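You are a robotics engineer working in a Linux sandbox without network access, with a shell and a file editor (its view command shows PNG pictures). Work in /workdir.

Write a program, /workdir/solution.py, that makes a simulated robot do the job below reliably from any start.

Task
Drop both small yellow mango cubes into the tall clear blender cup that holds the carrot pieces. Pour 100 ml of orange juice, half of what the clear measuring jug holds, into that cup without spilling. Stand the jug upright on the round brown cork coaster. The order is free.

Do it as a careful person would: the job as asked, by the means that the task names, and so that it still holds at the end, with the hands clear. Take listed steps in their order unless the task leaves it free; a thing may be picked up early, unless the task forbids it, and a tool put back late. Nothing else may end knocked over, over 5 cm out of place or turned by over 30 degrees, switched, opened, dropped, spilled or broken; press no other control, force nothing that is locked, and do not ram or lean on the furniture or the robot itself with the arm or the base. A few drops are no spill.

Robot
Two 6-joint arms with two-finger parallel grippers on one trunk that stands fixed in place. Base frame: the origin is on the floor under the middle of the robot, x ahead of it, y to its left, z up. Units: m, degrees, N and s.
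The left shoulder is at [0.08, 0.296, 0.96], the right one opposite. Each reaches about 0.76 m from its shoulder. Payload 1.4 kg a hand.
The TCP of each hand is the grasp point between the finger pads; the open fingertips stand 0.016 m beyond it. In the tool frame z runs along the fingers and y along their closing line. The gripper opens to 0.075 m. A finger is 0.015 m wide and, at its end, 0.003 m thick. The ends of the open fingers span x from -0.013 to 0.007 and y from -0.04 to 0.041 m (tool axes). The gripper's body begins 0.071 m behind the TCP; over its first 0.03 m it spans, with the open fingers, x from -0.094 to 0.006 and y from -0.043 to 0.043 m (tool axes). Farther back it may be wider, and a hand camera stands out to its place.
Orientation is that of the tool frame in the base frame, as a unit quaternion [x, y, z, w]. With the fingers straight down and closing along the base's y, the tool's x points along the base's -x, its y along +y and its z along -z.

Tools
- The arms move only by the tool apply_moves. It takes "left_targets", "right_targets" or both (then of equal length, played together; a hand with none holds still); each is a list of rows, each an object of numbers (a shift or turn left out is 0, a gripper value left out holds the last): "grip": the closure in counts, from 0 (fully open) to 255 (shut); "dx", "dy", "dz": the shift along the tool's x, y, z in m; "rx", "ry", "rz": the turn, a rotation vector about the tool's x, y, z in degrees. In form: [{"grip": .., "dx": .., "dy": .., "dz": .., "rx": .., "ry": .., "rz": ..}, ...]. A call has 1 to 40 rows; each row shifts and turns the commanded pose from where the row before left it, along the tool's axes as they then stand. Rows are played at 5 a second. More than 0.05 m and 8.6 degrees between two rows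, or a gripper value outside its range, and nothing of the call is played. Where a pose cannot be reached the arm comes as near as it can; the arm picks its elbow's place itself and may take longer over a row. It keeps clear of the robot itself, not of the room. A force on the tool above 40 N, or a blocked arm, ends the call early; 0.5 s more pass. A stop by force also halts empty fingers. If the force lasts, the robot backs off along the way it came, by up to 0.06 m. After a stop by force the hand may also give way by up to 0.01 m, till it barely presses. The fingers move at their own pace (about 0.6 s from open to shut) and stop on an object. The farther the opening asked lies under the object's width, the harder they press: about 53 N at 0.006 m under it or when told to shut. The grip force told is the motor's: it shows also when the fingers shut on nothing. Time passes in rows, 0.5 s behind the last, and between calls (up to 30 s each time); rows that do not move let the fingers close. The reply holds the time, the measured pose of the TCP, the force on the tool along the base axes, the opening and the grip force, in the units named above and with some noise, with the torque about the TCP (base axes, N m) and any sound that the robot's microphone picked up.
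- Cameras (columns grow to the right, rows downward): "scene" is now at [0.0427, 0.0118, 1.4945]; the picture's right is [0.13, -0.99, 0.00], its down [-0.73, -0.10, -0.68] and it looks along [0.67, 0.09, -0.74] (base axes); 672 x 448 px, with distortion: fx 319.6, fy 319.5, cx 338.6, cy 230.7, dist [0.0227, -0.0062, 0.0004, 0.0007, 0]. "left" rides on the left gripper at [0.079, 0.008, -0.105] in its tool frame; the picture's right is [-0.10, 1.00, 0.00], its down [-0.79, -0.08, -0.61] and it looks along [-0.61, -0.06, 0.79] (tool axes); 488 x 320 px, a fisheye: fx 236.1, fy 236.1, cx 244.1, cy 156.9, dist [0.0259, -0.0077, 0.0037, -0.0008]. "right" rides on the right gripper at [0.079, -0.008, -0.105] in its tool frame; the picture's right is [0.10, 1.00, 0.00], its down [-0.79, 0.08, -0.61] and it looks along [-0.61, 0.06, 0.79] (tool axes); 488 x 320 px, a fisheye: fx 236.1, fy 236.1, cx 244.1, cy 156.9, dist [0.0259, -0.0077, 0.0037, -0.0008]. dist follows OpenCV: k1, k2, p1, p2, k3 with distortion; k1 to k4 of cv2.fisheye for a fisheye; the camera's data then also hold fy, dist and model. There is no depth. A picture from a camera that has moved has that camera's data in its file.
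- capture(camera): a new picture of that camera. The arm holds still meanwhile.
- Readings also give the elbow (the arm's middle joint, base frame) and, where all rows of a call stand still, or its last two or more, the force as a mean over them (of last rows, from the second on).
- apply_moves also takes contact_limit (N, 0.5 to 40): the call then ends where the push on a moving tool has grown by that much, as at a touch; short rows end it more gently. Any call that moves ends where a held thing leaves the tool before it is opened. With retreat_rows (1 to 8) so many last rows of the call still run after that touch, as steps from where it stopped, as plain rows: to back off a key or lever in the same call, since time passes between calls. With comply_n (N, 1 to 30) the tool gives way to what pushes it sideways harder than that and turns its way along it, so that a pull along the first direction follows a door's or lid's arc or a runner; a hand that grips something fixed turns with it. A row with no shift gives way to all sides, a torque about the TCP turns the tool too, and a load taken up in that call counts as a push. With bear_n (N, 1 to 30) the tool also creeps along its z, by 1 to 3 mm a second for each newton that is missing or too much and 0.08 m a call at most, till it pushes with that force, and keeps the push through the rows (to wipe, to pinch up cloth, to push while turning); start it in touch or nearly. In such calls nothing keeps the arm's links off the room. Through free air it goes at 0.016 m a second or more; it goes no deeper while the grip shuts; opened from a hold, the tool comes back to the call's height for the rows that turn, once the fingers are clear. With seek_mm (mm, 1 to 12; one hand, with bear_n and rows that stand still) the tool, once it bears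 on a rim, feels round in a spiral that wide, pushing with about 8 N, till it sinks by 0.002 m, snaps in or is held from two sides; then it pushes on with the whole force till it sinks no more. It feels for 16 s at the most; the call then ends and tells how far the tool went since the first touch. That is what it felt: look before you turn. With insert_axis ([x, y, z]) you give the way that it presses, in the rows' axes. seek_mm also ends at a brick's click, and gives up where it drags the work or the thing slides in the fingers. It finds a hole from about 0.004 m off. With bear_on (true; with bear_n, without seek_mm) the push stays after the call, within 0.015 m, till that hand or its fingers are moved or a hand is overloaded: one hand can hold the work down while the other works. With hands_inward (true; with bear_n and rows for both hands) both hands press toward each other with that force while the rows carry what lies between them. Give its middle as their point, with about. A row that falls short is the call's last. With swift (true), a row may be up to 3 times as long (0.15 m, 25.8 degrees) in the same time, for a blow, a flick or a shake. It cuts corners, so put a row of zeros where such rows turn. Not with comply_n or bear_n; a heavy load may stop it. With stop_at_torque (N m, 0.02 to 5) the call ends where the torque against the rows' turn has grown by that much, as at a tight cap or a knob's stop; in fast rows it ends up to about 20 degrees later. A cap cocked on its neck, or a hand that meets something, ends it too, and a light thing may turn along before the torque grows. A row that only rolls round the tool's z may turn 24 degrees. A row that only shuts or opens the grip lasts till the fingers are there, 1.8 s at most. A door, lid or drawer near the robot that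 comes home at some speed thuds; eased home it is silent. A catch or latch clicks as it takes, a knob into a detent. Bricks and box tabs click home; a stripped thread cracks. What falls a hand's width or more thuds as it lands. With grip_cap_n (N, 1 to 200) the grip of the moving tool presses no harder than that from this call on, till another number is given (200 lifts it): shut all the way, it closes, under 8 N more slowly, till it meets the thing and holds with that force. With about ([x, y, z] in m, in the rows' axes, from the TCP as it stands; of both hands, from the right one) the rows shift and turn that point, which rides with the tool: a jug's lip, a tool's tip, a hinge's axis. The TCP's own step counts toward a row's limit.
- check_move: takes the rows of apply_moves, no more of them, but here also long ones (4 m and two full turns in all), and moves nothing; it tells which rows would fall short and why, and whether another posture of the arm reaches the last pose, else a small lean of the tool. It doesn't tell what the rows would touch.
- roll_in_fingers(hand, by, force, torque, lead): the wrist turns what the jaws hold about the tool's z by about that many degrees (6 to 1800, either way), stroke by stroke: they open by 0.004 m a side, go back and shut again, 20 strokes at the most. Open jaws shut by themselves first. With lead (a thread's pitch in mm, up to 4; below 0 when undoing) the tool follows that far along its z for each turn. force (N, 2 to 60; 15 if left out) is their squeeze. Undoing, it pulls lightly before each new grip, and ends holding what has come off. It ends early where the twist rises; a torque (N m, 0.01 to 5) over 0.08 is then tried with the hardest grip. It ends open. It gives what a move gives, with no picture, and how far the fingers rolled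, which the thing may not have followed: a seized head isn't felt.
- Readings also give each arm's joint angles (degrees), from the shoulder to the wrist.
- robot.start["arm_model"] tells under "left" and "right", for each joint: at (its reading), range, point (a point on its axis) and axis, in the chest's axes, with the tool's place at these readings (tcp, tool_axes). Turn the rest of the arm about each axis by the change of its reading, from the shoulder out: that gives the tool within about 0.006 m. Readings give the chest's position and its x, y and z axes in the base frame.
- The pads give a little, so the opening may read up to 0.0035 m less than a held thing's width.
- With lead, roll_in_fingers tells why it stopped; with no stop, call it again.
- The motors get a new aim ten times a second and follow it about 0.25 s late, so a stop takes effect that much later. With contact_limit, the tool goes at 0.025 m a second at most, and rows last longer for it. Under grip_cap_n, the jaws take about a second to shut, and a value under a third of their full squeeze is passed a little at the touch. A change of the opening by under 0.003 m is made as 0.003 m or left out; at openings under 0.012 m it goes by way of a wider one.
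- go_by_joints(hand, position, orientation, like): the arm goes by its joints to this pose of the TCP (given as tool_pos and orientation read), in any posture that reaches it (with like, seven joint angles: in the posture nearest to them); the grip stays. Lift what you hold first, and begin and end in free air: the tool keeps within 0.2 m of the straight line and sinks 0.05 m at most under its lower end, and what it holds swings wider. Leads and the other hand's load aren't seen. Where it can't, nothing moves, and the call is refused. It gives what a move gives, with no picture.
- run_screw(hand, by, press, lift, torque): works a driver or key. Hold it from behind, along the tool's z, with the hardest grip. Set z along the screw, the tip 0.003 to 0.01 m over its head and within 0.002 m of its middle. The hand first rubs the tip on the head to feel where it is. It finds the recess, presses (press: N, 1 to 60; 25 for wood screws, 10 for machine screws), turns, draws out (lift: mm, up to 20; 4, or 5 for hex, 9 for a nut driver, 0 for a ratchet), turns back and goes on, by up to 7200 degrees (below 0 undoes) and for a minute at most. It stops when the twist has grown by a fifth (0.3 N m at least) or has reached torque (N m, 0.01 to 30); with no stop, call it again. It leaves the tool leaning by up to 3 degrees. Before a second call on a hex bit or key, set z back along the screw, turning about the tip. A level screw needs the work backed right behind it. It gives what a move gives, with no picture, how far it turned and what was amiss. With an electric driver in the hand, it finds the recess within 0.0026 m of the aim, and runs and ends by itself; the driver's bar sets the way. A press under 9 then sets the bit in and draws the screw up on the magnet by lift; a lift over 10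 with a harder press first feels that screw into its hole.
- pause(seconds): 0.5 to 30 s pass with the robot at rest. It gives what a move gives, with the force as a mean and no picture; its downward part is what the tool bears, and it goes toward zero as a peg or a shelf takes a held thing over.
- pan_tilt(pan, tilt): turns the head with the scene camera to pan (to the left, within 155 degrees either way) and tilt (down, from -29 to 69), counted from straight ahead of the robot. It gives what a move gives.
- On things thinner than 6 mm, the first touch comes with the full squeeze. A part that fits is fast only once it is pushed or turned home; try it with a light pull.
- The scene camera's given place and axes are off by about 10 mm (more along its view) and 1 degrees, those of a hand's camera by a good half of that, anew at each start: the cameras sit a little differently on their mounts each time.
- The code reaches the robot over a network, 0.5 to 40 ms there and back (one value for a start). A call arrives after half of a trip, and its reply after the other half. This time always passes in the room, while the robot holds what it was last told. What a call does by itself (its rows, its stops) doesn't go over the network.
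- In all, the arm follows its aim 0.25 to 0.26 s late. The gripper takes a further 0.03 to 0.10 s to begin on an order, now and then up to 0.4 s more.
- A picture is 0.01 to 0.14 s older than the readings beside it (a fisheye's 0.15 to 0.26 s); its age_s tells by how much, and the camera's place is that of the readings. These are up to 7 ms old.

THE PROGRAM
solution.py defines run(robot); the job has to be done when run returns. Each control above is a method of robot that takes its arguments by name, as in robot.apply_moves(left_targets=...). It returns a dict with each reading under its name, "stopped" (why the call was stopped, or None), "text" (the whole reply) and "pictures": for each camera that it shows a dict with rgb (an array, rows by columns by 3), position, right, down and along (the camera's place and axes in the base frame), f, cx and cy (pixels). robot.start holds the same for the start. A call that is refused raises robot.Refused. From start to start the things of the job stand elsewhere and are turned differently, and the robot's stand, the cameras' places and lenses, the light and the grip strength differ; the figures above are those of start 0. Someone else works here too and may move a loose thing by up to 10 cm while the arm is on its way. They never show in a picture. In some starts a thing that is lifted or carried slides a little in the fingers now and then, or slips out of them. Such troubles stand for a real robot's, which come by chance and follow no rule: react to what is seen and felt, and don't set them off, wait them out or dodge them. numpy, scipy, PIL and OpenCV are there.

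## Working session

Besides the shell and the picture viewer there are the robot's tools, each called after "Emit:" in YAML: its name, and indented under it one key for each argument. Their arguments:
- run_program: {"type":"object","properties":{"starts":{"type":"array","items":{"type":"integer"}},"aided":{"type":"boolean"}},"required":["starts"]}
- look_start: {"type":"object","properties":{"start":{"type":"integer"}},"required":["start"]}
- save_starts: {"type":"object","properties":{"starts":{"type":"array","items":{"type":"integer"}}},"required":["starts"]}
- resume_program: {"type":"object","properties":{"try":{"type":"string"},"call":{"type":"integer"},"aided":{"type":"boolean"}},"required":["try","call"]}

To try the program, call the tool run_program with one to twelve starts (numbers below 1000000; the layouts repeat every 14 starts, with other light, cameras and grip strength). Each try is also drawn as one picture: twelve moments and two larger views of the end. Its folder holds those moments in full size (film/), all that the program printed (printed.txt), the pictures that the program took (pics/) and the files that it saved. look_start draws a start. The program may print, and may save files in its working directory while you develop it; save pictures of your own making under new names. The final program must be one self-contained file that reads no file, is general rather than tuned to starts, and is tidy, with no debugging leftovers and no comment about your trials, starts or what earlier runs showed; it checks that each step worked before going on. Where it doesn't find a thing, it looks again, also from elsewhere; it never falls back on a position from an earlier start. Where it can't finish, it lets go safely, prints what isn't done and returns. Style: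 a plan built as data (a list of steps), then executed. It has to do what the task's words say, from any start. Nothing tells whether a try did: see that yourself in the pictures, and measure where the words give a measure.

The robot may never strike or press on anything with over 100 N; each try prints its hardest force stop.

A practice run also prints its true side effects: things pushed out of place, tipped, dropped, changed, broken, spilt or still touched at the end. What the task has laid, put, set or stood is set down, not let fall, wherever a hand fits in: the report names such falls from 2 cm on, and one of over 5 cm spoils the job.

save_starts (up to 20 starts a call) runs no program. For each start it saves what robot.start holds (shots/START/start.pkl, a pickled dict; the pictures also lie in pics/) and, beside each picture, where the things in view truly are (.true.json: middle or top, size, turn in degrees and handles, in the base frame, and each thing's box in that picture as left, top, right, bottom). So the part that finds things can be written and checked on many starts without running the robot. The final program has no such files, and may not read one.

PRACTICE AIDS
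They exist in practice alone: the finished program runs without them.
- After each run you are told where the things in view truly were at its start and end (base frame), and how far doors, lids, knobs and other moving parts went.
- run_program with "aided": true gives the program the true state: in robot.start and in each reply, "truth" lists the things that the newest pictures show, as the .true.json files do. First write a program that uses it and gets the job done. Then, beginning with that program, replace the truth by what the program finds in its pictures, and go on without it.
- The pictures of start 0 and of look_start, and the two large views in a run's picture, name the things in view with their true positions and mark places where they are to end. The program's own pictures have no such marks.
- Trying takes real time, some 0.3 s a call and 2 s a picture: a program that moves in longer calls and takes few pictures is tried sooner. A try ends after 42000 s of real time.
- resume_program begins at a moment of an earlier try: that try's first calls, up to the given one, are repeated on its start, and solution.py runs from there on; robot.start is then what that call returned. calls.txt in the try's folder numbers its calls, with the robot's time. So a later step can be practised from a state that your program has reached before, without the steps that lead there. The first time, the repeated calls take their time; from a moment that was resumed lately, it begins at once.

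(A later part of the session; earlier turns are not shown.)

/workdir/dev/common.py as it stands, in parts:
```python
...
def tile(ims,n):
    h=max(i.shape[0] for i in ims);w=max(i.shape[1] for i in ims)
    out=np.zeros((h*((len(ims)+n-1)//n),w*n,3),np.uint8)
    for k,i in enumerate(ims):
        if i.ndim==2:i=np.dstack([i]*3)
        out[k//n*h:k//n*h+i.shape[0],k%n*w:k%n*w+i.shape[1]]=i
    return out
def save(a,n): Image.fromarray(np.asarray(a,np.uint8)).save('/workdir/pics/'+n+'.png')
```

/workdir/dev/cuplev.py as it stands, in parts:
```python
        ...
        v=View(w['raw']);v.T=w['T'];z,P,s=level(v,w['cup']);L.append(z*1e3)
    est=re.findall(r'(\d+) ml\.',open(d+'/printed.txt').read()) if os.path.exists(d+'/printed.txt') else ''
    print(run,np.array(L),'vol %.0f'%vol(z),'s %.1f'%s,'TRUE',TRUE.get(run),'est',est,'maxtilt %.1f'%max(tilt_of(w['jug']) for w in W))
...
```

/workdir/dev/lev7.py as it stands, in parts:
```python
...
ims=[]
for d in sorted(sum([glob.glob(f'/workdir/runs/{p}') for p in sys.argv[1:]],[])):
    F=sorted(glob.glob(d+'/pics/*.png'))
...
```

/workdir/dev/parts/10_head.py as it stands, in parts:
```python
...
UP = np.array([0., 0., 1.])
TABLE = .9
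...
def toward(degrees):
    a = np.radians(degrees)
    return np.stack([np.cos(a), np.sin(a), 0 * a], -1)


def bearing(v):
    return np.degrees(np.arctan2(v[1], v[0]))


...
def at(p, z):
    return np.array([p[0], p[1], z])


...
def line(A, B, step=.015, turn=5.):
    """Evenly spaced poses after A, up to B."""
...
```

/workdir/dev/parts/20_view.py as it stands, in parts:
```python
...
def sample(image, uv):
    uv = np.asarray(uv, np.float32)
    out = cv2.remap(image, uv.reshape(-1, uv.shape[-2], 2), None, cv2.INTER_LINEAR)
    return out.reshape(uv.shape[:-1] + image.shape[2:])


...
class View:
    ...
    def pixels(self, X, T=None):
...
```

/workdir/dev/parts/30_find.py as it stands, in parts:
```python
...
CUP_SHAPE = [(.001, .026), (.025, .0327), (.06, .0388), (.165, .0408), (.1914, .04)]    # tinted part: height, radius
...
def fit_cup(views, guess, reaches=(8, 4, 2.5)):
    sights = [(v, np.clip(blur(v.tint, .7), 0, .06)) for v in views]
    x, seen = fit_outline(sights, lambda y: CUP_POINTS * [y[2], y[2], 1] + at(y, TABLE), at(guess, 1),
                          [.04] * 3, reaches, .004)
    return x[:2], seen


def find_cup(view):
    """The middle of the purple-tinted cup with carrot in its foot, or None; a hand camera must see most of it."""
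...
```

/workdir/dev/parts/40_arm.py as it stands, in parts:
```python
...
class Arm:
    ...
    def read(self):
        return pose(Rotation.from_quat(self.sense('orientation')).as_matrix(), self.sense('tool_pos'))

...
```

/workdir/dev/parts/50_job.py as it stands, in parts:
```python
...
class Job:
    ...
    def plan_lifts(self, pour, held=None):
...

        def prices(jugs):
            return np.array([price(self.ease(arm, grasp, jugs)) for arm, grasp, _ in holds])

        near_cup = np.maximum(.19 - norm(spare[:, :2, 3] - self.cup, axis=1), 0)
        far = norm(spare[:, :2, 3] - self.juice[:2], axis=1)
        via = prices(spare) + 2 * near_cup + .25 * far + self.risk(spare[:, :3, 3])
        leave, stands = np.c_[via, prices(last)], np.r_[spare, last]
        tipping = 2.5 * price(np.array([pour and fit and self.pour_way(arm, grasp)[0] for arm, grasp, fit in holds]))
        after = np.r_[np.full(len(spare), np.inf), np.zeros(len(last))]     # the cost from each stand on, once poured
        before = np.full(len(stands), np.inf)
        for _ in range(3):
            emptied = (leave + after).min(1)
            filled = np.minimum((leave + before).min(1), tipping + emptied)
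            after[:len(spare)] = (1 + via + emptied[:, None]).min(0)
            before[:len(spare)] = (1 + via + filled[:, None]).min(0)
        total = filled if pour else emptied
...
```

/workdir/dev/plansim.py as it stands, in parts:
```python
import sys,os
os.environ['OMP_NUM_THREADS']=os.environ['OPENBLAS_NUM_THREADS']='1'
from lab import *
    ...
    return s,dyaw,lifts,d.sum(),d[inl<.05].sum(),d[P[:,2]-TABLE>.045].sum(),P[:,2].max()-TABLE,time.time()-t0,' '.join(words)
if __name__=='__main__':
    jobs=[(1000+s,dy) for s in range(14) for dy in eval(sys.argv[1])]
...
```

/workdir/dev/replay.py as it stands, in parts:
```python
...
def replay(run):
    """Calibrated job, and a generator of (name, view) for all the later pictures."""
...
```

View /workdir/pics/z.png

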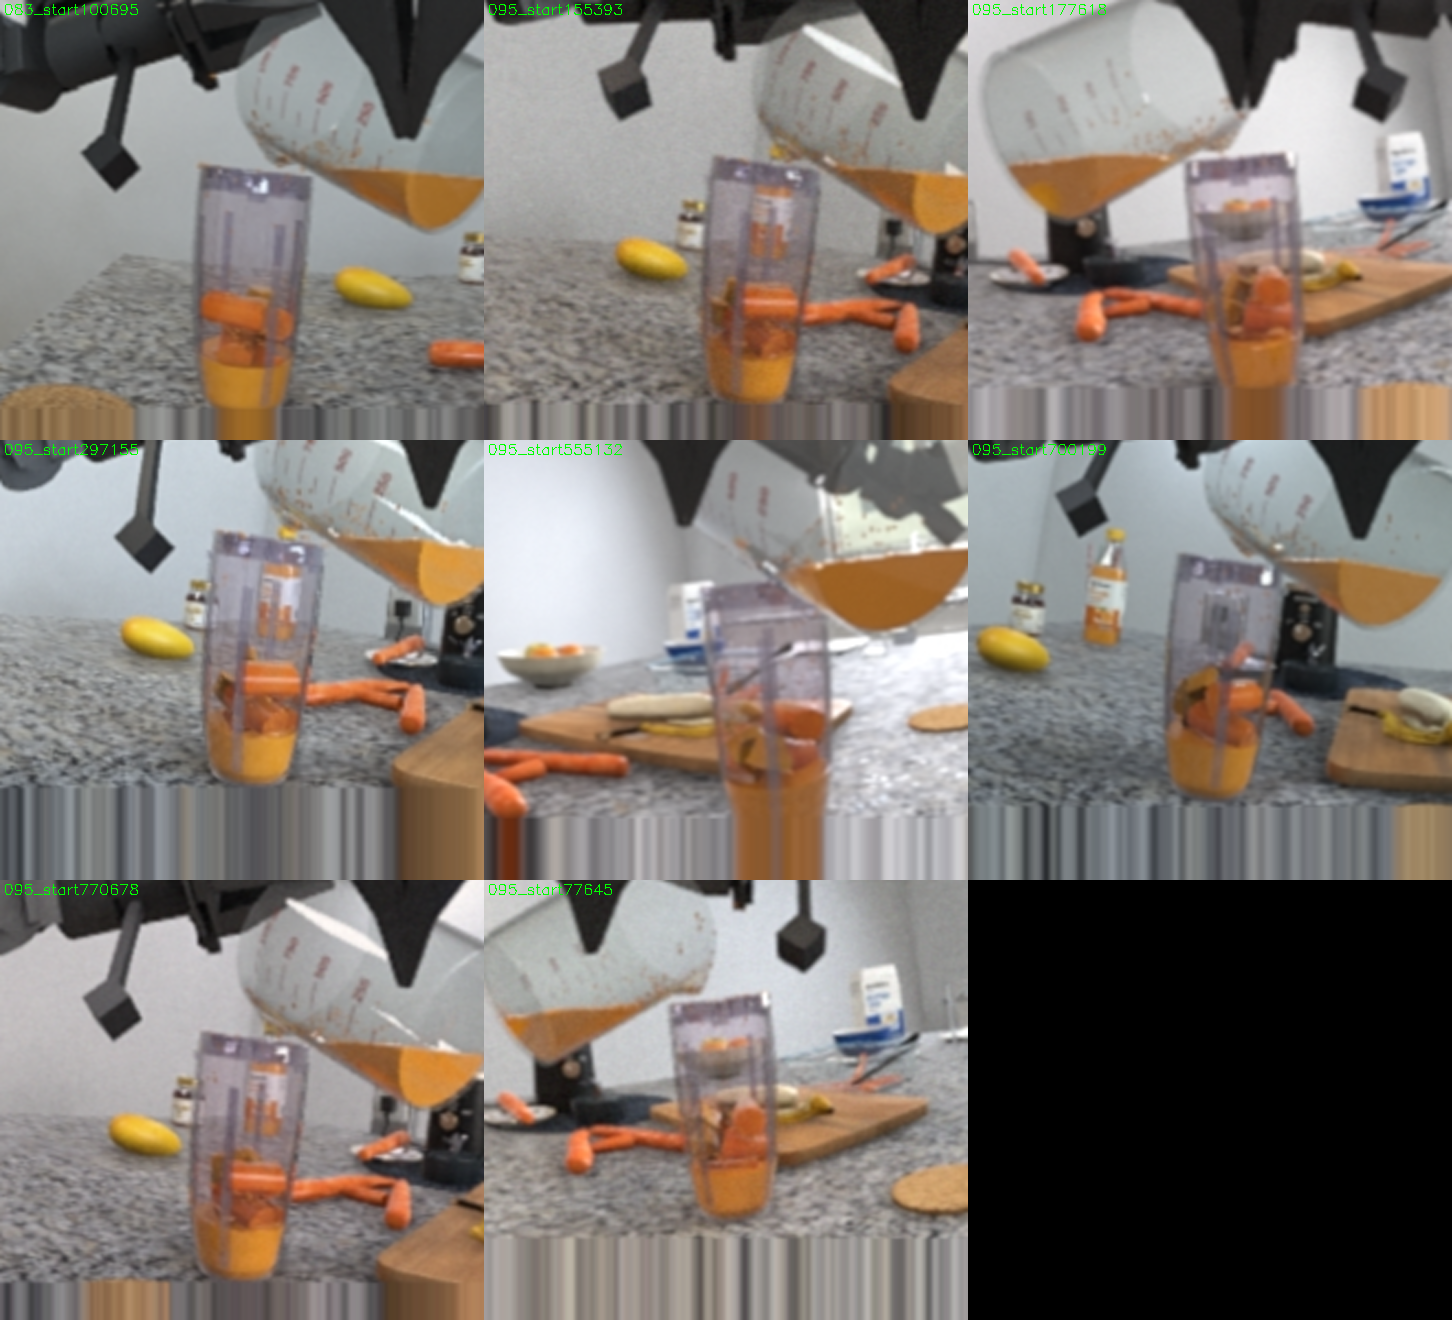

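```bash
cd /workdir/dev; cat replay.py | head -40; sed -n 1,225p parts/20_view.py | grep -n "def \|class " ; grep -n "def fit_cup" -A22 parts/30_find.py; grep -n "CUP_POINTS\|CUP_" parts/30_find.py | head
```

```text
from lab import *
from PIL import Image
import os
def raw(p):
    d=json.load(open(p[:-3]+'json'));d['rgb']=np.array(Image.open(p).convert('RGB'));return d
def replay(run):
    """Calibrated job, and a generator of (name, view) for all the later pictures."""
    s=int(run.split('start')[1])
    files=[p for p in sorted(glob.glob(f'/workdir/runs/{run}/pics/*.png')) if '/000_' not in p]
    class Fake:
        start=start(s if os.path.exists(f'/workdir/shots/{s}') else 1000+(s-1000)%14)
        def capture(self,camera):
            p=files.pop(0);assert camera in p.split('/')[-1],(camera,p);return {'pictures':{camera:raw(p)}}
        def pan_tilt(self,**k):pass
    Arm.follow=lambda *a,**k:None
    job=Job(Fake());job.calibrate()
    def rest():
        while files:
            name=files[0].split('/')[-1][:-4]
            yield name,(job.overview() if 'scene' in name else job.arms['right' in name].look())
    return job,rest()
7:def blur(image, sigma):
11:def sample(image, uv):
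17:def hit(T, rays, z=TABLE):
22:class View:
25:    def __init__(self, picture):
47:    def pixels(self, X, T=None):
61:    def rays(self, uv):
68:    def plan(self, image, z=TABLE):
72:    def grain(self):
82:def peak_offset(before, top, after):
86:def match_grain(ours, theirs, reach, least, half=12):
101:class Map:
104:    def __init__(self, view):
107:    def locate(self, view):
118:    def _refine(self, view, guess, reach):
126:        def misfit(x):
137:    def level(self, views):
142:        def misfit(x):
154:    def inland(self, views):
166:def find_mount(views, told, opening):
185:def find_edges(view, image, uv, reach, least, n=80):
207:def fit_outline(sights, shape, guess, spread, reaches=(8, 4, 2.5), least=.03):
211:    def pixels_off(y):
215:    def misfit(y):
169:def fit_cup(views, guess, reaches=(8, 4, 2.5)):
170-    sights = [(v, np.clip(blur(v.tint, .7), 0, .06)) for v in views]
171-    x, seen = fit_outline(sights, lambda y: CUP_POINTS * [y[2], y[2], 1] + at(y, TABLE), at(guess, 1),
172-                          [.04] * 3, reaches, .004)
173-    return x[:2], seen
174-
175-
176-def find_cup(view):
177-    """The middle of the purple-tinted cup with carrot in its foot, or None; a hand camera must see most of it."""
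178-    purple = ((view.tint > .018) & (view.hidden == 0)).astype(np.float32)
179-    glass = purple * (view.warm < .2)
180-    carrot = ((view.tint > .05) & (view.warm > .4)).astype(np.float32)
181-    score = disc_mean(view.plan(carrot, TABLE + .04), .024) * disc_mean(view.plan(purple, TABLE + .01), .024)
182-    score *= disc_mean(view.plan(glass, TABLE + .15), .04)
183-    score *= 1 - disc_mean(view.plan(purple, TABLE + .01), .06, .04)
184-    fits = [fit_cup([view], p) for p in summits(score - .05, 3, .08)]
185-    return next((x for x, seen in fits if seen > (.57 if view.fisheye else .4)), None)
186-
187-
188-def mango_coloured(view):
189-    return ndimage.binary_opening((view.tint < -.07) & (view.warm > .5), np.ones((2, 2)))
190-
191-
3:CUP_SHAPE = [(.001, .026), (.025, .0327), (.06, .0388), (.165, .0408), (.1914, .04)]    # tinted part: height, radius
4:CUP_POINTS = np.concatenate([ring(r, z) for z, r in CUP_SHAPE])
171:    x, seen = fit_outline(sights, lambda y: CUP_POINTS * [y[2], y[2], 1] + at(y, TABLE), at(guess, 1),
```

```bash
cd /workdir/dev; cat > side.py <<'E'
import os
os.environ['OMP_NUM_THREADS']=os.environ['OPENBLAS_NUM_THREADS']='1'
from replay import *
from multiprocessing import Pool
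def one(d):
    run=os.path.basename(d);job,rest=replay(run);V=list(rest)
    heads=[v for n,v in V if 'scene' in n];cup=find_cup(heads[0])
    H=[(i,v) for i,(n,v) in enumerate(V) if 'scene' not in n]
    W=[v for i,v in H if sum(norm(v.read[:3,3]-u.read[:3,3])<.002 for _,u in H)>=7 and i>len(V)//2]
    v=W[-1];cup=fit_cup([heads[0],v],cup)[0]
    Z=np.arange(.205,-.005,-.0005);az=bearing(v.T[:2,3]-cup)+np.arange(-60,61,1.)
    r=np.interp(Z,*zip(*CUP_SHAPE))-.0015
    uv=v.pixels(r[:,None,None]*toward(az)[None]+Z[:,None,None]*UP+at(cup,TABLE))
    im=np.stack([sample(np.ascontiguousarray(v.rgb[...,k]),uv) for k in range(3)],-1)
    f=((im[...,1]-im[...,2])/im.sum(-1).clip(1))[:,25:-25].mean(1);d_=ndimage.gaussian_filter1d(f,3,order=1)*((Z>.035)&(Z<.072)&(uv[:,60,1]>2))
    level=Z[d_.argmax()]
    im=np.ascontiguousarray(np.clip(im,0,255).astype(np.uint8))
    for z in .05,.06,.19: cv2.line(im,(0,int((.205-z)/.0005)),(12,int((.205-z)/.0005)),(0,255,0))
    cv2.putText(im,run[9:],(3,12),0,.45,(0,255,0))
    est=re.findall(r'(\d+) ml\.',open(d+'/printed.txt').read())[-1]
    return run,level,est,im
if __name__=='__main__':
    with Pool(2) as p: R=p.map(one,sorted(sum([glob.glob(f'/workdir/runs/{p}') for p in sys.argv[1:]],[])),1)
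    for run,level,est,_ in R: print(run,'side level %.1f mm'%(1e3*level),'jug reading',est)
    save(tile([r[3] for r in R],12),'z')
E
time timeout 560 python3 side.py '095_*' '088_start99323' '083_start100695' '088_start586151' '088_start556665' 2>&1 | tail -15
```

```text
083_start100695 side level 51.0 mm jug reading 103
088_start556665 side level 49.5 mm jug reading 94
088_start586151 side level 59.0 mm jug reading 108
088_start99323 side level 52.0 mm jug reading 105
095_start155393 side level 48.0 mm jug reading 101
095_start177618 side level 55.5 mm jug reading 102
095_start297155 side level 48.0 mm jug reading 107
095_start555132 side level 43.5 mm jug reading 110
095_start700199 side level 55.0 mm jug reading 101
095_start770678 side level 51.0 mm jug reading 102
095_start77645 side level 50.5 mm jug reading 95
real	2m38.256s
user	4m48.543s
sys	0m6.005s
```

View /workdir/pics/z.png

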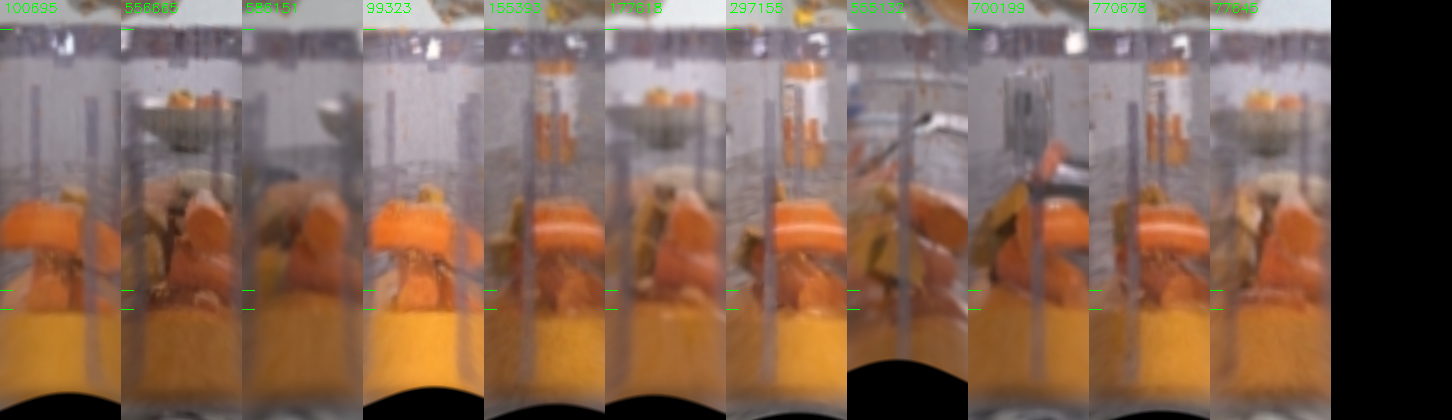

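```bash
cd /workdir/dev; grep -n "def measure_juice" -B32 -A45 parts/30_find.py
```

```text
120-    The grip lies on the wall, or by over_rim above it at most.
121-    """
122-    light, up = np.log(view.rgb[..., 0] + 10), guess[:3, 2]
123-    out = grip - guess[:3, 3] - up * (up @ (grip - guess[:3, 3]))
124-    axes = np.array([out / norm(out), np.cross(up, out) / norm(out), up])
125-    dice = np.random.default_rng(0)
126-
127-    def poses(x):
128-        x = x * spread
129-        lean = Rotation.from_rotvec(x[:, 3:6] @ axes).as_matrix()
130-        R = lean @ guess[:3, :3] @ Rotation.from_rotvec(x[:, 6:] * UP).as_matrix()
131-        return R, grip + x[:, :3] @ axes + lean @ (guess[:3, 3] - grip)
132-
133-    def rate(x, soft):
134-        R, origin = poses(x)
135-        rim, marks = (points @ R.transpose(0, 2, 1) + origin[:, None] for points in (RIM, MARKS))
136-        over, under = (view.pixels(rim + k * R[:, None, :, 2]) for k in (.0007 * soft, -.0007 * soft))
137-        step = sum(np.tanh((sample(image, over) - sample(image, under)) / size)
138-                   for image, size in ((blur(light, .7 * soft), .06), (blur(view.tint, .7 * soft), .008)))
139-        step = step * (1 - sample(view.hidden, over)) * (1 - sample(view.hidden, under))
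140-        loose = np.maximum(((grip - origin) * R[:, :, 2]).sum(1) - JUG_H - over_rim, 0)
141-        return step.mean(1) + mark_contrast(view, marks, R[:, None, :, 2]).mean(1) - 100 * loose
142-
143-    crowd = np.r_[dice.normal(size=(1500, 7)), .25 * dice.normal(size=(300, 7))]
144-    for soft in np.maximum(np.geomspace(5, .7, 32), 1.2):
145-        best = crowd[np.argsort(.006 * (crowd ** 2).sum(1) - rate(crowd, soft))[:30]]
146-        a, b, c = best[dice.integers(30, size=(3, 220))]
147-        crowd = np.r_[best, a + .5 * (b - c) + .01 * dice.normal(size=a.shape)]
148-    (R,), (origin,) = poses(best[:1])
149-    return pose(R, origin), rate(best[:1], 1.2)[0]
150-
151-
152:def measure_juice(view, jug, ml):
153-    """From the outline of the juice in a held jug: the ml, how far the jug is off its place, and the share seen."""
154-    middle = put(jug, .05 * UP)
155-
156-    def moved(x):
157-        R = rot(x[4:])
158-        return pose(R @ jug[:3, :3], middle + x[1:4] + R @ (jug[:3, 3] - middle))
159-
160-    def shape(x):
161-        return put(moved(x), juice_points(x[0], moved(x)[2, :3]))
162-
163-    orange = blur(view.rgb[..., 0] - view.rgb[..., 2], .6) / 150
164-    x, seen = fit_outline([(view, orange)], shape, [juice_level(ml, jug[2, :3])] + [0] * 6,
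165-                          np.repeat([.02, .004, .008], [1, 3, 3]), (14, 7, 3, 2.5))
166-    return juice_ml(x[0], moved(x)[2, :3]), x[1:4], seen
167-
168-
169-def fit_cup(views, guess, reaches=(8, 4, 2.5)):
170-    sights = [(v, np.clip(blur(v.tint, .7), 0, .06)) for v in views]
171-    x, seen = fit_outline(sights, lambda y: CUP_POINTS * [y[2], y[2], 1] + at(y, TABLE), at(guess, 1),
172-                          [.04] * 3, reaches, .004)
173-    return x[:2], seen
174-
175-
176-def find_cup(view):
177-    """The middle of the purple-tinted cup with carrot in its foot, or None; a hand camera must see most of it."""
178-    purple = ((view.tint > .018) & (view.hidden == 0)).astype(np.float32)
179-    glass = purple * (view.warm < .2)
180-    carrot = ((view.tint > .05) & (view.warm > .4)).astype(np.float32)
181-    score = disc_mean(view.plan(carrot, TABLE + .04), .024) * disc_mean(view.plan(purple, TABLE + .01), .024)
182-    score *= disc_mean(view.plan(glass, TABLE + .15), .04)
183-    score *= 1 - disc_mean(view.plan(purple, TABLE + .01), .06, .04)
184-    fits = [fit_cup([view], p) for p in summits(score - .05, 3, .08)]
185-    return next((x for x, seen in fits if seen > (.57 if view.fisheye else .4)), None)
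186-
187-
188-def mango_coloured(view):
189-    return ndimage.binary_opening((view.tint < -.07) & (view.warm > .5), np.ones((2, 2)))
190-
191-
192-def yellow_blobs(view):
193-    """Patches of mango colour: the direction to each one's middle, and the angle that it spans."""
194-    r, g, b = np.moveaxis(view.rgb, 2, 0)
195-    yellow, blobs = mango_coloured(view), []
196-    for outline in cv2.findContours(yellow.astype(np.uint8), cv2.RETR_EXTERNAL, cv2.CHAIN_APPROX_SIMPLE)[0]:
197-        patch = cv2.fillConvexPoly(np.zeros(yellow.shape, np.uint8), cv2.convexHull(outline), 1) > 0
```

```bash
cd /workdir/dev; sed -i 's/tipping = 2.5 \* price/tipping = 4 * price/' parts/50_job.py; python3 lint.py; time python3 plansim.py '[0,75,-110]' | cut -c1-170 | sed 's/ off 0.00//; s/ clutter/ cl/; s/ inland/ in/; s/ coaster/ co/'
```

```text
unused set() long []
6    0 lifts 2 path 0.73 high 0.06 max 0.065 6s L1.0 stand(0.55,0.32 in 242) L1.0 pour0.9@72 co 144 cl 100 in 180
6   75 lifts 2 path 0.83 high 0.06 max 0.065 6s L0.7 stand(0.60,0.32 in 186) L0.8 pour0.9@72 co 144 cl 100 in 180
6 -110 lifts 1 path 0.79 high 0.13 max 0.065 4s L0.5 pour0.8@90 co 176 cl 54 in 226 NOLOW(room 38 clear -23)
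7    0 lifts 2 path 0.81 high 0.07 max 0.065 6s L1.0 stand(0.58,0.40 in 214) L0.9 pour0.9@78 co 129 cl 92 in 196
7   75 lifts 2 path 0.72 high 0.07 max 0.065 6s L1.0 stand(0.46,0.40 in 160) L0.9 pour0.9@78 co 129 cl 92 in 196
7 -110 lifts 2 path 0.71 high 0.07 max 0.065 6s L1.0 stand(0.55,0.40 in 242) L1.0 pour0.9@78 co 129 cl 92 in 196
8    0 lifts 2 path 0.67 high 0.08 max 0.065 4s L1.0 stand(0.49,0.12 in 138) R1.0 pour0.9@-66 co 394 cl 110 in 166
8   75 lifts 2 path 0.66 high 0.08 max 0.065 4s L1.0 stand(0.49,0.12 in 138) R1.0 pour0.9@-66 co 394 cl 110 in 166
8 -110 lifts 2 path 0.79 high 0.08 max 0.065 4s L1.0 stand(0.46,0.04 in 110) R0.7 pour0.9@-66 co 394 cl 110 in 166
9    0 lifts 2 path 0.57 high 0.06 max 0.065 5s L1.0 stand(0.44,0.10 in 132) R1.0 pour0.9@-66 co 315 cl 126 in 166
9   75 lifts 2 path 0.53 high 0.06 max 0.065 5s L1.0 stand(0.44,0.18 in 132) R1.0 pour0.9@-66 co 315 cl 126 in 166
9 -110 lifts 1 path 0.58 high 0.08 max 0.065 4s L0.4 pour0.5@72 co 84 cl 114 in 180
10    0 lifts 2 path 0.61 high 0.06 max 0.065 5s L1.0 stand(0.44,0.18 in 132) R1.0 pour0.9@-66 co 366 cl 134 in 166
10   75 lifts 2 path 1.26 high 0.08 max 0.065 5s L1.0 pour0.8@60 co 103 cl 148 in 152 stand(0.44,0.18 in 132) R1.0
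10 -110 lifts 2 path 0.61 high 0.06 max 0.065 5s L1.0 stand(0.44,0.18 in 132) R1.0 pour0.9@-66 co 366 cl 134 in 166
11    0 lifts 1 path 0.54 high 0.06 max 0.065 3s R1.0 pour0.9@-66 co 392 cl 135 in 166
11   75 lifts 2 path 0.57 high 0.06 max 0.065 5s L1.0 stand(0.44,0.18 in 132) R1.0 pour0.9@-66 co 392 cl 135 in 166
11 -110 lifts 2 path 1.25 high 0.06 max 0.065 6s L1.0 stand(0.44,-0.16 in 132) R1.0 pour0.9@-66 co 392 cl 135 in 166
12    0 lifts 2 path 0.64 high 0.09 max 0.065 5s L0.2 stand(0.49,0.24 in 138) L0.6 pour0.9@54 co 112 cl 137 in 140
12   75 lifts 2 path 0.66 high 0.09 max 0.065 5s L1.0 stand(0.63,0.24 in 158) L1.0 pour0.9@54 co 112 cl 137 in 140
12 -110 lifts 2 path 0.65 high 0.09 max 0.065 5s L1.0 stand(0.60,0.26 in 186) L1.0 pour0.9@54 co 112 cl 137 in 140
13    0 lifts 2 path 0.53 high 0.07 max 0.065 5s L1.0 stand(0.46,0.15 in 110) R1.0 pour0.9@-54 co 319 cl 106 in 140
13   75 lifts 2 path 0.53 high 0.07 max 0.065 5s L1.0 stand(0.46,0.15 in 110) R1.0 pour0.9@-54 co 319 cl 106 in 140
13 -110 lifts 2 path 1.08 high 0.06 max 0.065 4s L0.8 pour0.7@48 co 97 cl 137 in 126 stand(0.46,0.15 in 110) R1.0
0    0 lifts 2 path 0.33 high 0.06 max 0.065 6s L1.0 stand(0.44,0.18 in 132) R1.0 pour0.9@-66 co 178 cl 140 in 166
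0   75 lifts 2 path 0.33 high 0.06 max 0.065 6s L1.0 stand(0.44,0.18 in 132) R1.0 pour0.9@-66 co 178 cl 140 in 166
0 -110 lifts 1 path 0.55 high 0.06 max 0.065 4s L1.0 pour0.9@66 co 118 cl 131 in 166
1    0 lifts 2 path 0.50 high 0.07 max 0.065 6s L1.0 stand(0.46,0.12 in 160) R1.0 pour0.9@-78 co 300 cl 126 in 196
1   75 lifts 1 path 0.45 high 0.06 max 0.065 4s L1.0 pour0.2@36 co 55 cl 151 in 106
1 -110 lifts 2 path 0.50 high 0.07 max 0.065 6s L1.0 stand(0.46,0.15 in 160) R1.0 pour0.9@-78 co 300 cl 126 in 196
2    0 lifts 2 path 0.57 high 0.06 max 0.065 6s L1.0 stand(0.44,0.18 in 132) R1.0 pour0.9@-66 co 370 cl 141 in 166
2   75 lifts 2 path 0.57 high 0.06 max 0.065 6s L1.0 stand(0.44,0.18 in 132) R1.0 pour0.9@-66 co 370 cl 141 in 166
2 -110 lifts 1 path 0.61 high 0.10 max 0.065 4s L1.0 pour0.9@60 co 135 cl 134 in 152
3    0 lifts 2 path 0.59 high 0.07 max 0.065 6s L1.0 stand(0.44,0.12 in 132) R0.8 pour0.9@-78 co 325 cl 119 in 196
3   75 lifts 2 path 1.03 high 0.06 max 0.065 5s L0.9 pour0.7@42 co 114 cl 136 in 116 stand(0.44,0.12 in 132) R1.0
3 -110 lifts 1 path 0.55 high 0.07 max 0.065 4s R1.0 pour0.9@-78 co 325 cl 119 in 196
4    0 lifts 2 path 0.86 high 0.12 max 0.065 6s L0.7 stand(0.55,0.35 in 242) L0.9 pour0.8@90 co 166 cl 82 in 226
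4   75 lifts 2 path 0.80 high 0.12 max 0.065 5s L0.6 stand(0.55,0.35 in 242) L0.9 pour0.9@72 co 157 cl 128 in 180
4 -110 lifts 2 path 0.76 high 0.12 max 0.065 5s L1.0 stand(0.58,0.32 in 214) L1.0 pour0.9@72 co 157 cl 128 in 180
5    0 lifts 2 path 0.49 high 0.07 max 0.065 4s L1.0 stand(0.52,0.26 in 166) L0.9 pour0.4@48 co 71 cl 129 in 126
5   75 lifts 2 path 0.58 high 0.06 max 0.065 4s L1.0 stand(0.52,0.26 in 166) L0.7 pour0.4@72 co 71 cl 100 in 180
5 -110 lifts 1 path 0.45 high 0.07 max 0.065 3s L1.0 pour0.4@48 co 71 cl 129 in 126
mean [1.81, 0.664, 0.0, 0.074, 0.065]
real	1m49.590s
user	3m35.076s
sys	0m0.772s
```

```bash
cd /workdir/dev; cat parts/*.py > ../solution.py; cp ../solution.py old/solution_final_k.py; md5sum ../solution.py; python3 - <<'E'
import glob,random
used={int(d.split('start')[1]) for d in glob.glob('/workdir/runs/*_start*')}
r=random.SystemRandom();out=[]
for lay in [4,9,12,2,8,10,11,13,6,7,5,3,1,0]:
    while True:
        s=r.randrange(2000,71000)*14+lay
        if s not in used and s<1000000: break
    out.append(s)
print(out)
E
```

```text
47c4e69025f955027b5e8879be95e7a1  ../solution.py
[926762, 222763, 884560, 945198, 397426, 261908, 64327, 401393, 735328, 236117, 769865, 815867, 34819, 719166]
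```

Emit:
run_program:
  starts: [926762,222763,884560,945198,397426,261908,64327]
  aided: false

```text
start 926762: the program ran to its end; ended at 367 s after 241 calls; force stops 0; side effects: none; picture: runs/096_start926762/film.png
truly, at the start (base frame, m): mango piece middle [0.615, -0.049, 0.933], turned -33.0 degrees; blender cup middle [0.53, 0.099, 0.995], turned -90.0 degrees; mango piece middle [0.685, -0.208, 0.932], turned -95.0 degrees; measuring jug middle [0.587, 0.267, 0.972], turned 89.0 degrees; coaster middle [0.453, -0.196, 0.903], turned -85.0 degrees; carrot piece middle [0.521, 0.104, 0.938], turned -39.0 degrees; carrot piece middle [0.523, 0.086, 0.985], turned 64.0 degrees; carrot piece middle [0.523, 0.093, 0.961], turned -5.0 degrees; carrot piece middle [0.548, 0.11, 0.964], turned 22.0 degrees; carrot piece middle [0.522, 0.099, 0.915], turned 5.0 degrees; carrot piece middle [0.544, 0.103, 0.914], turned 5.0 degrees; carrot piece middle [0.542, 0.084, 0.941], turned 12.0 degrees; top island utensil unit drawer middle [0.552, 0.43, 0.78], slid to 0.0 (shut 0.0, open 0.475)
truly, at the end (base frame, m): blender cup middle [0.53, 0.099, 0.995], turned -90.0 degrees; measuring jug middle [0.448, -0.21, 0.978], turned -109.0 degrees; coaster middle [0.453, -0.196, 0.903], turned -85.0 degrees
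truly, parts that move: top island utensil unit drawer slides from 0 (shut) to 475 (open) mm: 0 at the start, 0 to 0 on the way, 0 at the end
Cubes dropped: 2. Juice poured, as seen in the jug: 95 ml.

start 222763: the program ran to its end; ended at 319 s after 211 calls; force stops 0; side effects: none; picture: runs/096_start222763/film.png
truly, at the start (base frame, m): mango piece middle [0.623, -0.106, 0.933], turned -149.0 degrees; blender cup middle [0.53, -0.001, 0.995], turned -90.0 degrees; mango piece middle [0.63, -0.307, 0.932], turned 130.0 degrees; measuring jug middle [0.554, 0.173, 0.972], turned 39.0 degrees; coaster middle [0.407, -0.174, 0.903], turned -161.0 degrees; top island utensil unit drawer middle [0.552, 0.33, 0.78], slid to 0.0 (shut 0.0, open 0.475); carrot piece middle [0.521, 0.004, 0.938], turned -39.0 degrees; carrot piece middle [0.548, 0.01, 0.964], turned 22.0 degrees; carrot piece middle [0.523, -0.007, 0.961], turned -5.0 degrees; carrot piece middle [0.523, -0.014, 0.985], turned 64.0 degrees; carrot piece middle [0.522, -0.001, 0.915], turned 5.0 degrees; carrot piece middle [0.544, 0.003, 0.914], turned 5.0 degrees; carrot piece middle [0.542, -0.016, 0.941], turned 12.0 degrees; mango middle [0.729, 0.352, 0.926], turned -21.0 degrees
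truly, at the end (base frame, m): blender cup middle [0.53, -0.001, 0.995], turned -90.0 degrees; measuring jug middle [0.409, -0.159, 0.978], turned 89.0 degrees; coaster middle [0.407, -0.174, 0.903], turned -161.0 degrees
truly, parts that move: top island utensil unit drawer slides from 0 (shut) to 475 (open) mm: 0 at the start, 0 to 0 on the way, 0 at the end; second island utensil unit drawer slides from 0 (shut) to 475 (open) mm: 0 at the start, 0 to 0 on the way, 0 at the end
Cubes dropped: 2. Juice poured, as seen in the jug: 99 ml.

start 884560: the program ran to its end; ended at 330 s after 206 calls; force stops 0; side effects: none; picture: runs/096_start884560/film.png
truly, at the start (base frame, m): mango piece middle [0.644, -0.175, 0.933], turned 59.0 degrees; blender cup middle [0.58, 0.049, 0.995], turned -90.0 degrees; mango piece middle [0.717, -0.244, 0.932], turned 142.0 degrees; measuring jug middle [0.618, 0.231, 0.972], turned 108.0 degrees; coaster middle [0.428, 0.021, 0.903], turned 15.0 degrees; top island utensil unit drawer middle [0.602, 0.38, 0.78], slid to 0.0 (shut 0.0, open 0.475); carrot piece middle [0.571, 0.054, 0.938], turned -39.0 degrees; carrot piece middle [0.572, 0.049, 0.915], turned 5.0 degrees; carrot piece middle [0.573, 0.043, 0.961], turned -5.0 degrees; carrot piece middle [0.594, 0.053, 0.914], turned 5.0 degrees; carrot piece middle [0.598, 0.06, 0.964], turned 22.0 degrees; right island crockery cupboard door middle [0.404, -0.319, 0.511], turned to 0.0 degrees (shut 0.0, open 108.0); carrot piece middle [0.573, 0.036, 0.985], turned 64.0 degrees; carrot piece middle [0.592, 0.034, 0.941], turned 12.0 degrees; second island utensil unit drawer middle [0.602, 0.38, 0.636], slid to 0.0 (shut 0.0, open 0.475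)
truly, at the end (base frame, m): mango piece middle [0.569, 0.075, 0.963], turned 86.0 degrees; blender cup middle [0.58, 0.049, 0.995], turned -90.0 degrees; mango piece middle [0.583, 0.075, 0.983], turned -116.0 degrees; measuring jug middle [0.424, 0.004, 0.978], turned -105.0 degrees; coaster middle [0.428, 0.021, 0.903], turned 15.0 degrees
truly, parts that move: top island utensil unit drawer slides from 0 (shut) to 475 (open) mm: 0 at the start, 0 to 0 on the way, 0 at the end; right island crockery cupboard door turns from 0 (shut) to 108 (open) degrees: 0 at the start, 0 to 0 on the way, 0 at the end; second island utensil unit drawer slides from 0 (shut) to 475 (open) mm: 0 at the start, 0 to 0 on the way, 0 at the end
Cubes dropped: 2. Juice poured, as seen in the jug: 97 ml.

start 945198: the program ran to its end; ended at 308 s after 207 calls; force stops 0; side effects: none; picture: runs/096_start945198/film.png
truly, at the start (base frame, m): mango piece middle [0.603, -0.109, 0.933], turned 162.0 degrees; blender cup middle [0.53, -0.001, 0.995], turned -90.0 degrees; mango piece middle [0.652, -0.312, 0.932], turned 12.0 degrees; measuring jug middle [0.511, 0.273, 0.972], turned 75.0 degrees; coaster middle [0.355, -0.218, 0.903], turned 92.0 degrees; top island utensil unit drawer middle [0.552, 0.33, 0.78], slid to 0.0 (shut 0.0, open 0.475); carrot piece middle [0.521, 0.004, 0.938], turned -39.0 degrees; carrot piece middle [0.548, 0.01, 0.964], turned 22.0 degrees; carrot piece middle [0.523, -0.007, 0.961], turned -5.0 degrees; carrot piece middle [0.523, -0.014, 0.985], turned 64.0 degrees; carrot piece middle [0.522, -0.001, 0.915], turned 5.0 degrees; carrot piece middle [0.544, 0.003, 0.914], turned 5.0 degrees; carrot piece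 middle [0.542, -0.016, 0.941], turned 12.0 degrees; mango middle [0.729, 0.352, 0.926], turned -21.0 degrees
truly, at the end (base frame, m): blender cup middle [0.53, -0.001, 0.995], turned -90.0 degrees; measuring jug middle [0.355, -0.201, 0.978], turned 87.0 degrees; coaster middle [0.355, -0.218, 0.903], turned 92.0 degrees
truly, parts that move: top island utensil unit drawer slides from 0 (shut) to 475 (open) mm: 0 at the start, 0 to 0 on the way, 0 at the end; second island utensil unit drawer slides from 0 (shut) to 475 (open) mm: 0 at the start, 0 to 0 on the way, 0 at the end
Cubes dropped: 2. Juice poured, as seen in the jug: 101 ml.

start 397426: the program ran to its end; ended at 316 s after 205 calls; force stops 0; side effects: none; picture: runs/096_start397426/film.png
truly, at the start (base frame, m): mango piece middle [0.651, -0.158, 0.933], turned -71.0 degrees; blender cup middle [0.58, -0.051, 0.995], turned -90.0 degrees; mango piece middle [0.67, -0.295, 0.932], turned -171.0 degrees; measuring jug middle [0.591, 0.287, 0.972], turned 108.0 degrees; coaster middle [0.441, -0.302, 0.903], turned -55.0 degrees; top island utensil unit drawer middle [0.602, 0.28, 0.78], slid to 0.0 (shut 0.0, open 0.475); carrot piece middle [0.572, -0.051, 0.915], turned 5.0 degrees; carrot piece middle [0.573, -0.057, 0.961], turned -5.0 degrees; carrot piece middle [0.573, -0.064, 0.985], turned 64.0 degrees; carrot piece middle [0.571, -0.046, 0.938], turned -39.0 degrees; carrot piece middle [0.592, -0.066, 0.941], turned 12.0 degrees; carrot piece middle [0.594, -0.047, 0.914], turned 5.0 degrees; second island utensil unit drawer middle [0.602, 0.28, 0.636], slid to 0.0 (shut 0.0, open 0.475); carrot piece middle [0.598, -0.04, 0.964], turned 22.0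 degrees; right island crockery cupboard door middle [0.404, -0.419, 0.511], turned to 0.0 degrees (shut 0.0, open 108.0); left island crockery cupboard door middle [0.404, -0.121, 0.511], turned to 0.0 degrees (shut 0.0, open 108.0)
truly, at the end (base frame, m): blender cup middle [0.58, -0.051, 0.995], turned -90.0 degrees; measuring jug middle [0.451, -0.283, 0.978], turned 66.0 degrees; coaster middle [0.441, -0.302, 0.903], turned -55.0 degrees
truly, parts that move: top island utensil unit drawer slides from 0 (shut) to 475 (open) mm: 0 at the start, 0 to 0 on the way, 0 at the end; second island utensil unit drawer slides from 0 (shut) to 475 (open) mm: 0 at the start, 0 to 0 on the way, 0 at the end; right island crockery cupboard door turns from 0 (shut) to 108 (open) degrees: 0 at the start, 0 to 0 on the way, 0 at the end; left island crockery cupboard door turns from 0 (shut) to 108 (open) degrees: 0 at the start, 0 to 0 on the way, 0 at the end
Cubes dropped: 2. Juice poured, as seen in the jug: 95 ml.

start 261908: the program ran to its end; ended at 305 s after 202 calls; force stops 0; side effects: none; picture: runs/096_start261908/film.png
truly, at the start (base frame, m): mango piece middle [0.609, -0.257, 0.933], turned 88.0 degrees; blender cup middle [0.53, -0.001, 0.995], turned -90.0 degrees; mango piece middle [0.648, -0.314, 0.932], turned -28.0 degrees; measuring jug middle [0.463, 0.274, 0.972], turned -126.0 degrees; coaster middle [0.46, -0.232, 0.903], turned 105.0 degrees; top island utensil unit drawer middle [0.552, 0.33, 0.78], slid to 0.0 (shut 0.0, open 0.475); mango middle [0.729, 0.352, 0.926], turned -21.0 degrees
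truly, at the end (base frame, m): blender cup middle [0.53, -0.001, 0.995], turned -90.0 degrees; measuring jug middle [0.46, -0.219, 0.978], turned 79.0 degrees; coaster middle [0.46, -0.232, 0.903], turned 105.0 degrees
truly, parts that move: top island utensil unit drawer slides from 0 (shut) to 475 (open) mm: 0 at the start, 0 to 0 on the way, 0 at the end; second island utensil unit drawer slides from 0 (shut) to 475 (open) mm: 0 at the start, 0 to 0 on the way, 0 at the end
Cubes dropped: 2. Juice poured, as seen in the jug: 97 ml.

start 64327: the program ran to its end; ended at 254 s after 164 calls; force stops 0; side effects: none; picture: runs/096_start64327/film.png
truly, at the start (base frame, m): mango piece middle [0.594, -0.187, 0.933], turned 10.0 degrees; blender cup middle [0.53, -0.001, 0.995], turned -90.0 degrees; mango piece middle [0.657, -0.282, 0.932], turned -167.0 degrees; measuring jug middle [0.418, 0.196, 0.972], turned 142.0 degrees; coaster middle [0.499, -0.257, 0.903], turned 80.0 degrees; top island utensil unit drawer middle [0.552, 0.33, 0.78], slid to 0.0 (shut 0.0, open 0.475); carrot piece middle [0.521, 0.004, 0.938], turned -39.0 degrees; carrot piece middle [0.548, 0.01, 0.964], turned 22.0 degrees; carrot piece middle [0.523, -0.007, 0.961], turned -5.0 degrees; carrot piece middle [0.523, -0.014, 0.985], turned 64.0 degrees; carrot piece middle [0.522, -0.001, 0.915], turned 5.0 degrees; carrot piece middle [0.544, 0.003, 0.914], turned 5.0 degrees; carrot piece middle [0.542, -0.016, 0.941], turned 12.0 degrees; mango middle [0.729, 0.352, 0.926], turned -21.0 degrees
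truly, at the end (base frame, m): blender cup middle [0.53, -0.001, 0.995], turned -90.0 degrees; measuring jug middle [0.504, -0.244, 0.978], turned 71.0 degrees; coaster middle [0.499, -0.257, 0.903], turned 80.0 degrees
truly, parts that move: top island utensil unit drawer slides from 0 (shut) to 475 (open) mm: 0 at the start, 0 to 0 on the way, 0 at the end
Cubes dropped: 2. Juice poured, as seen in the jug: 98 ml.
```

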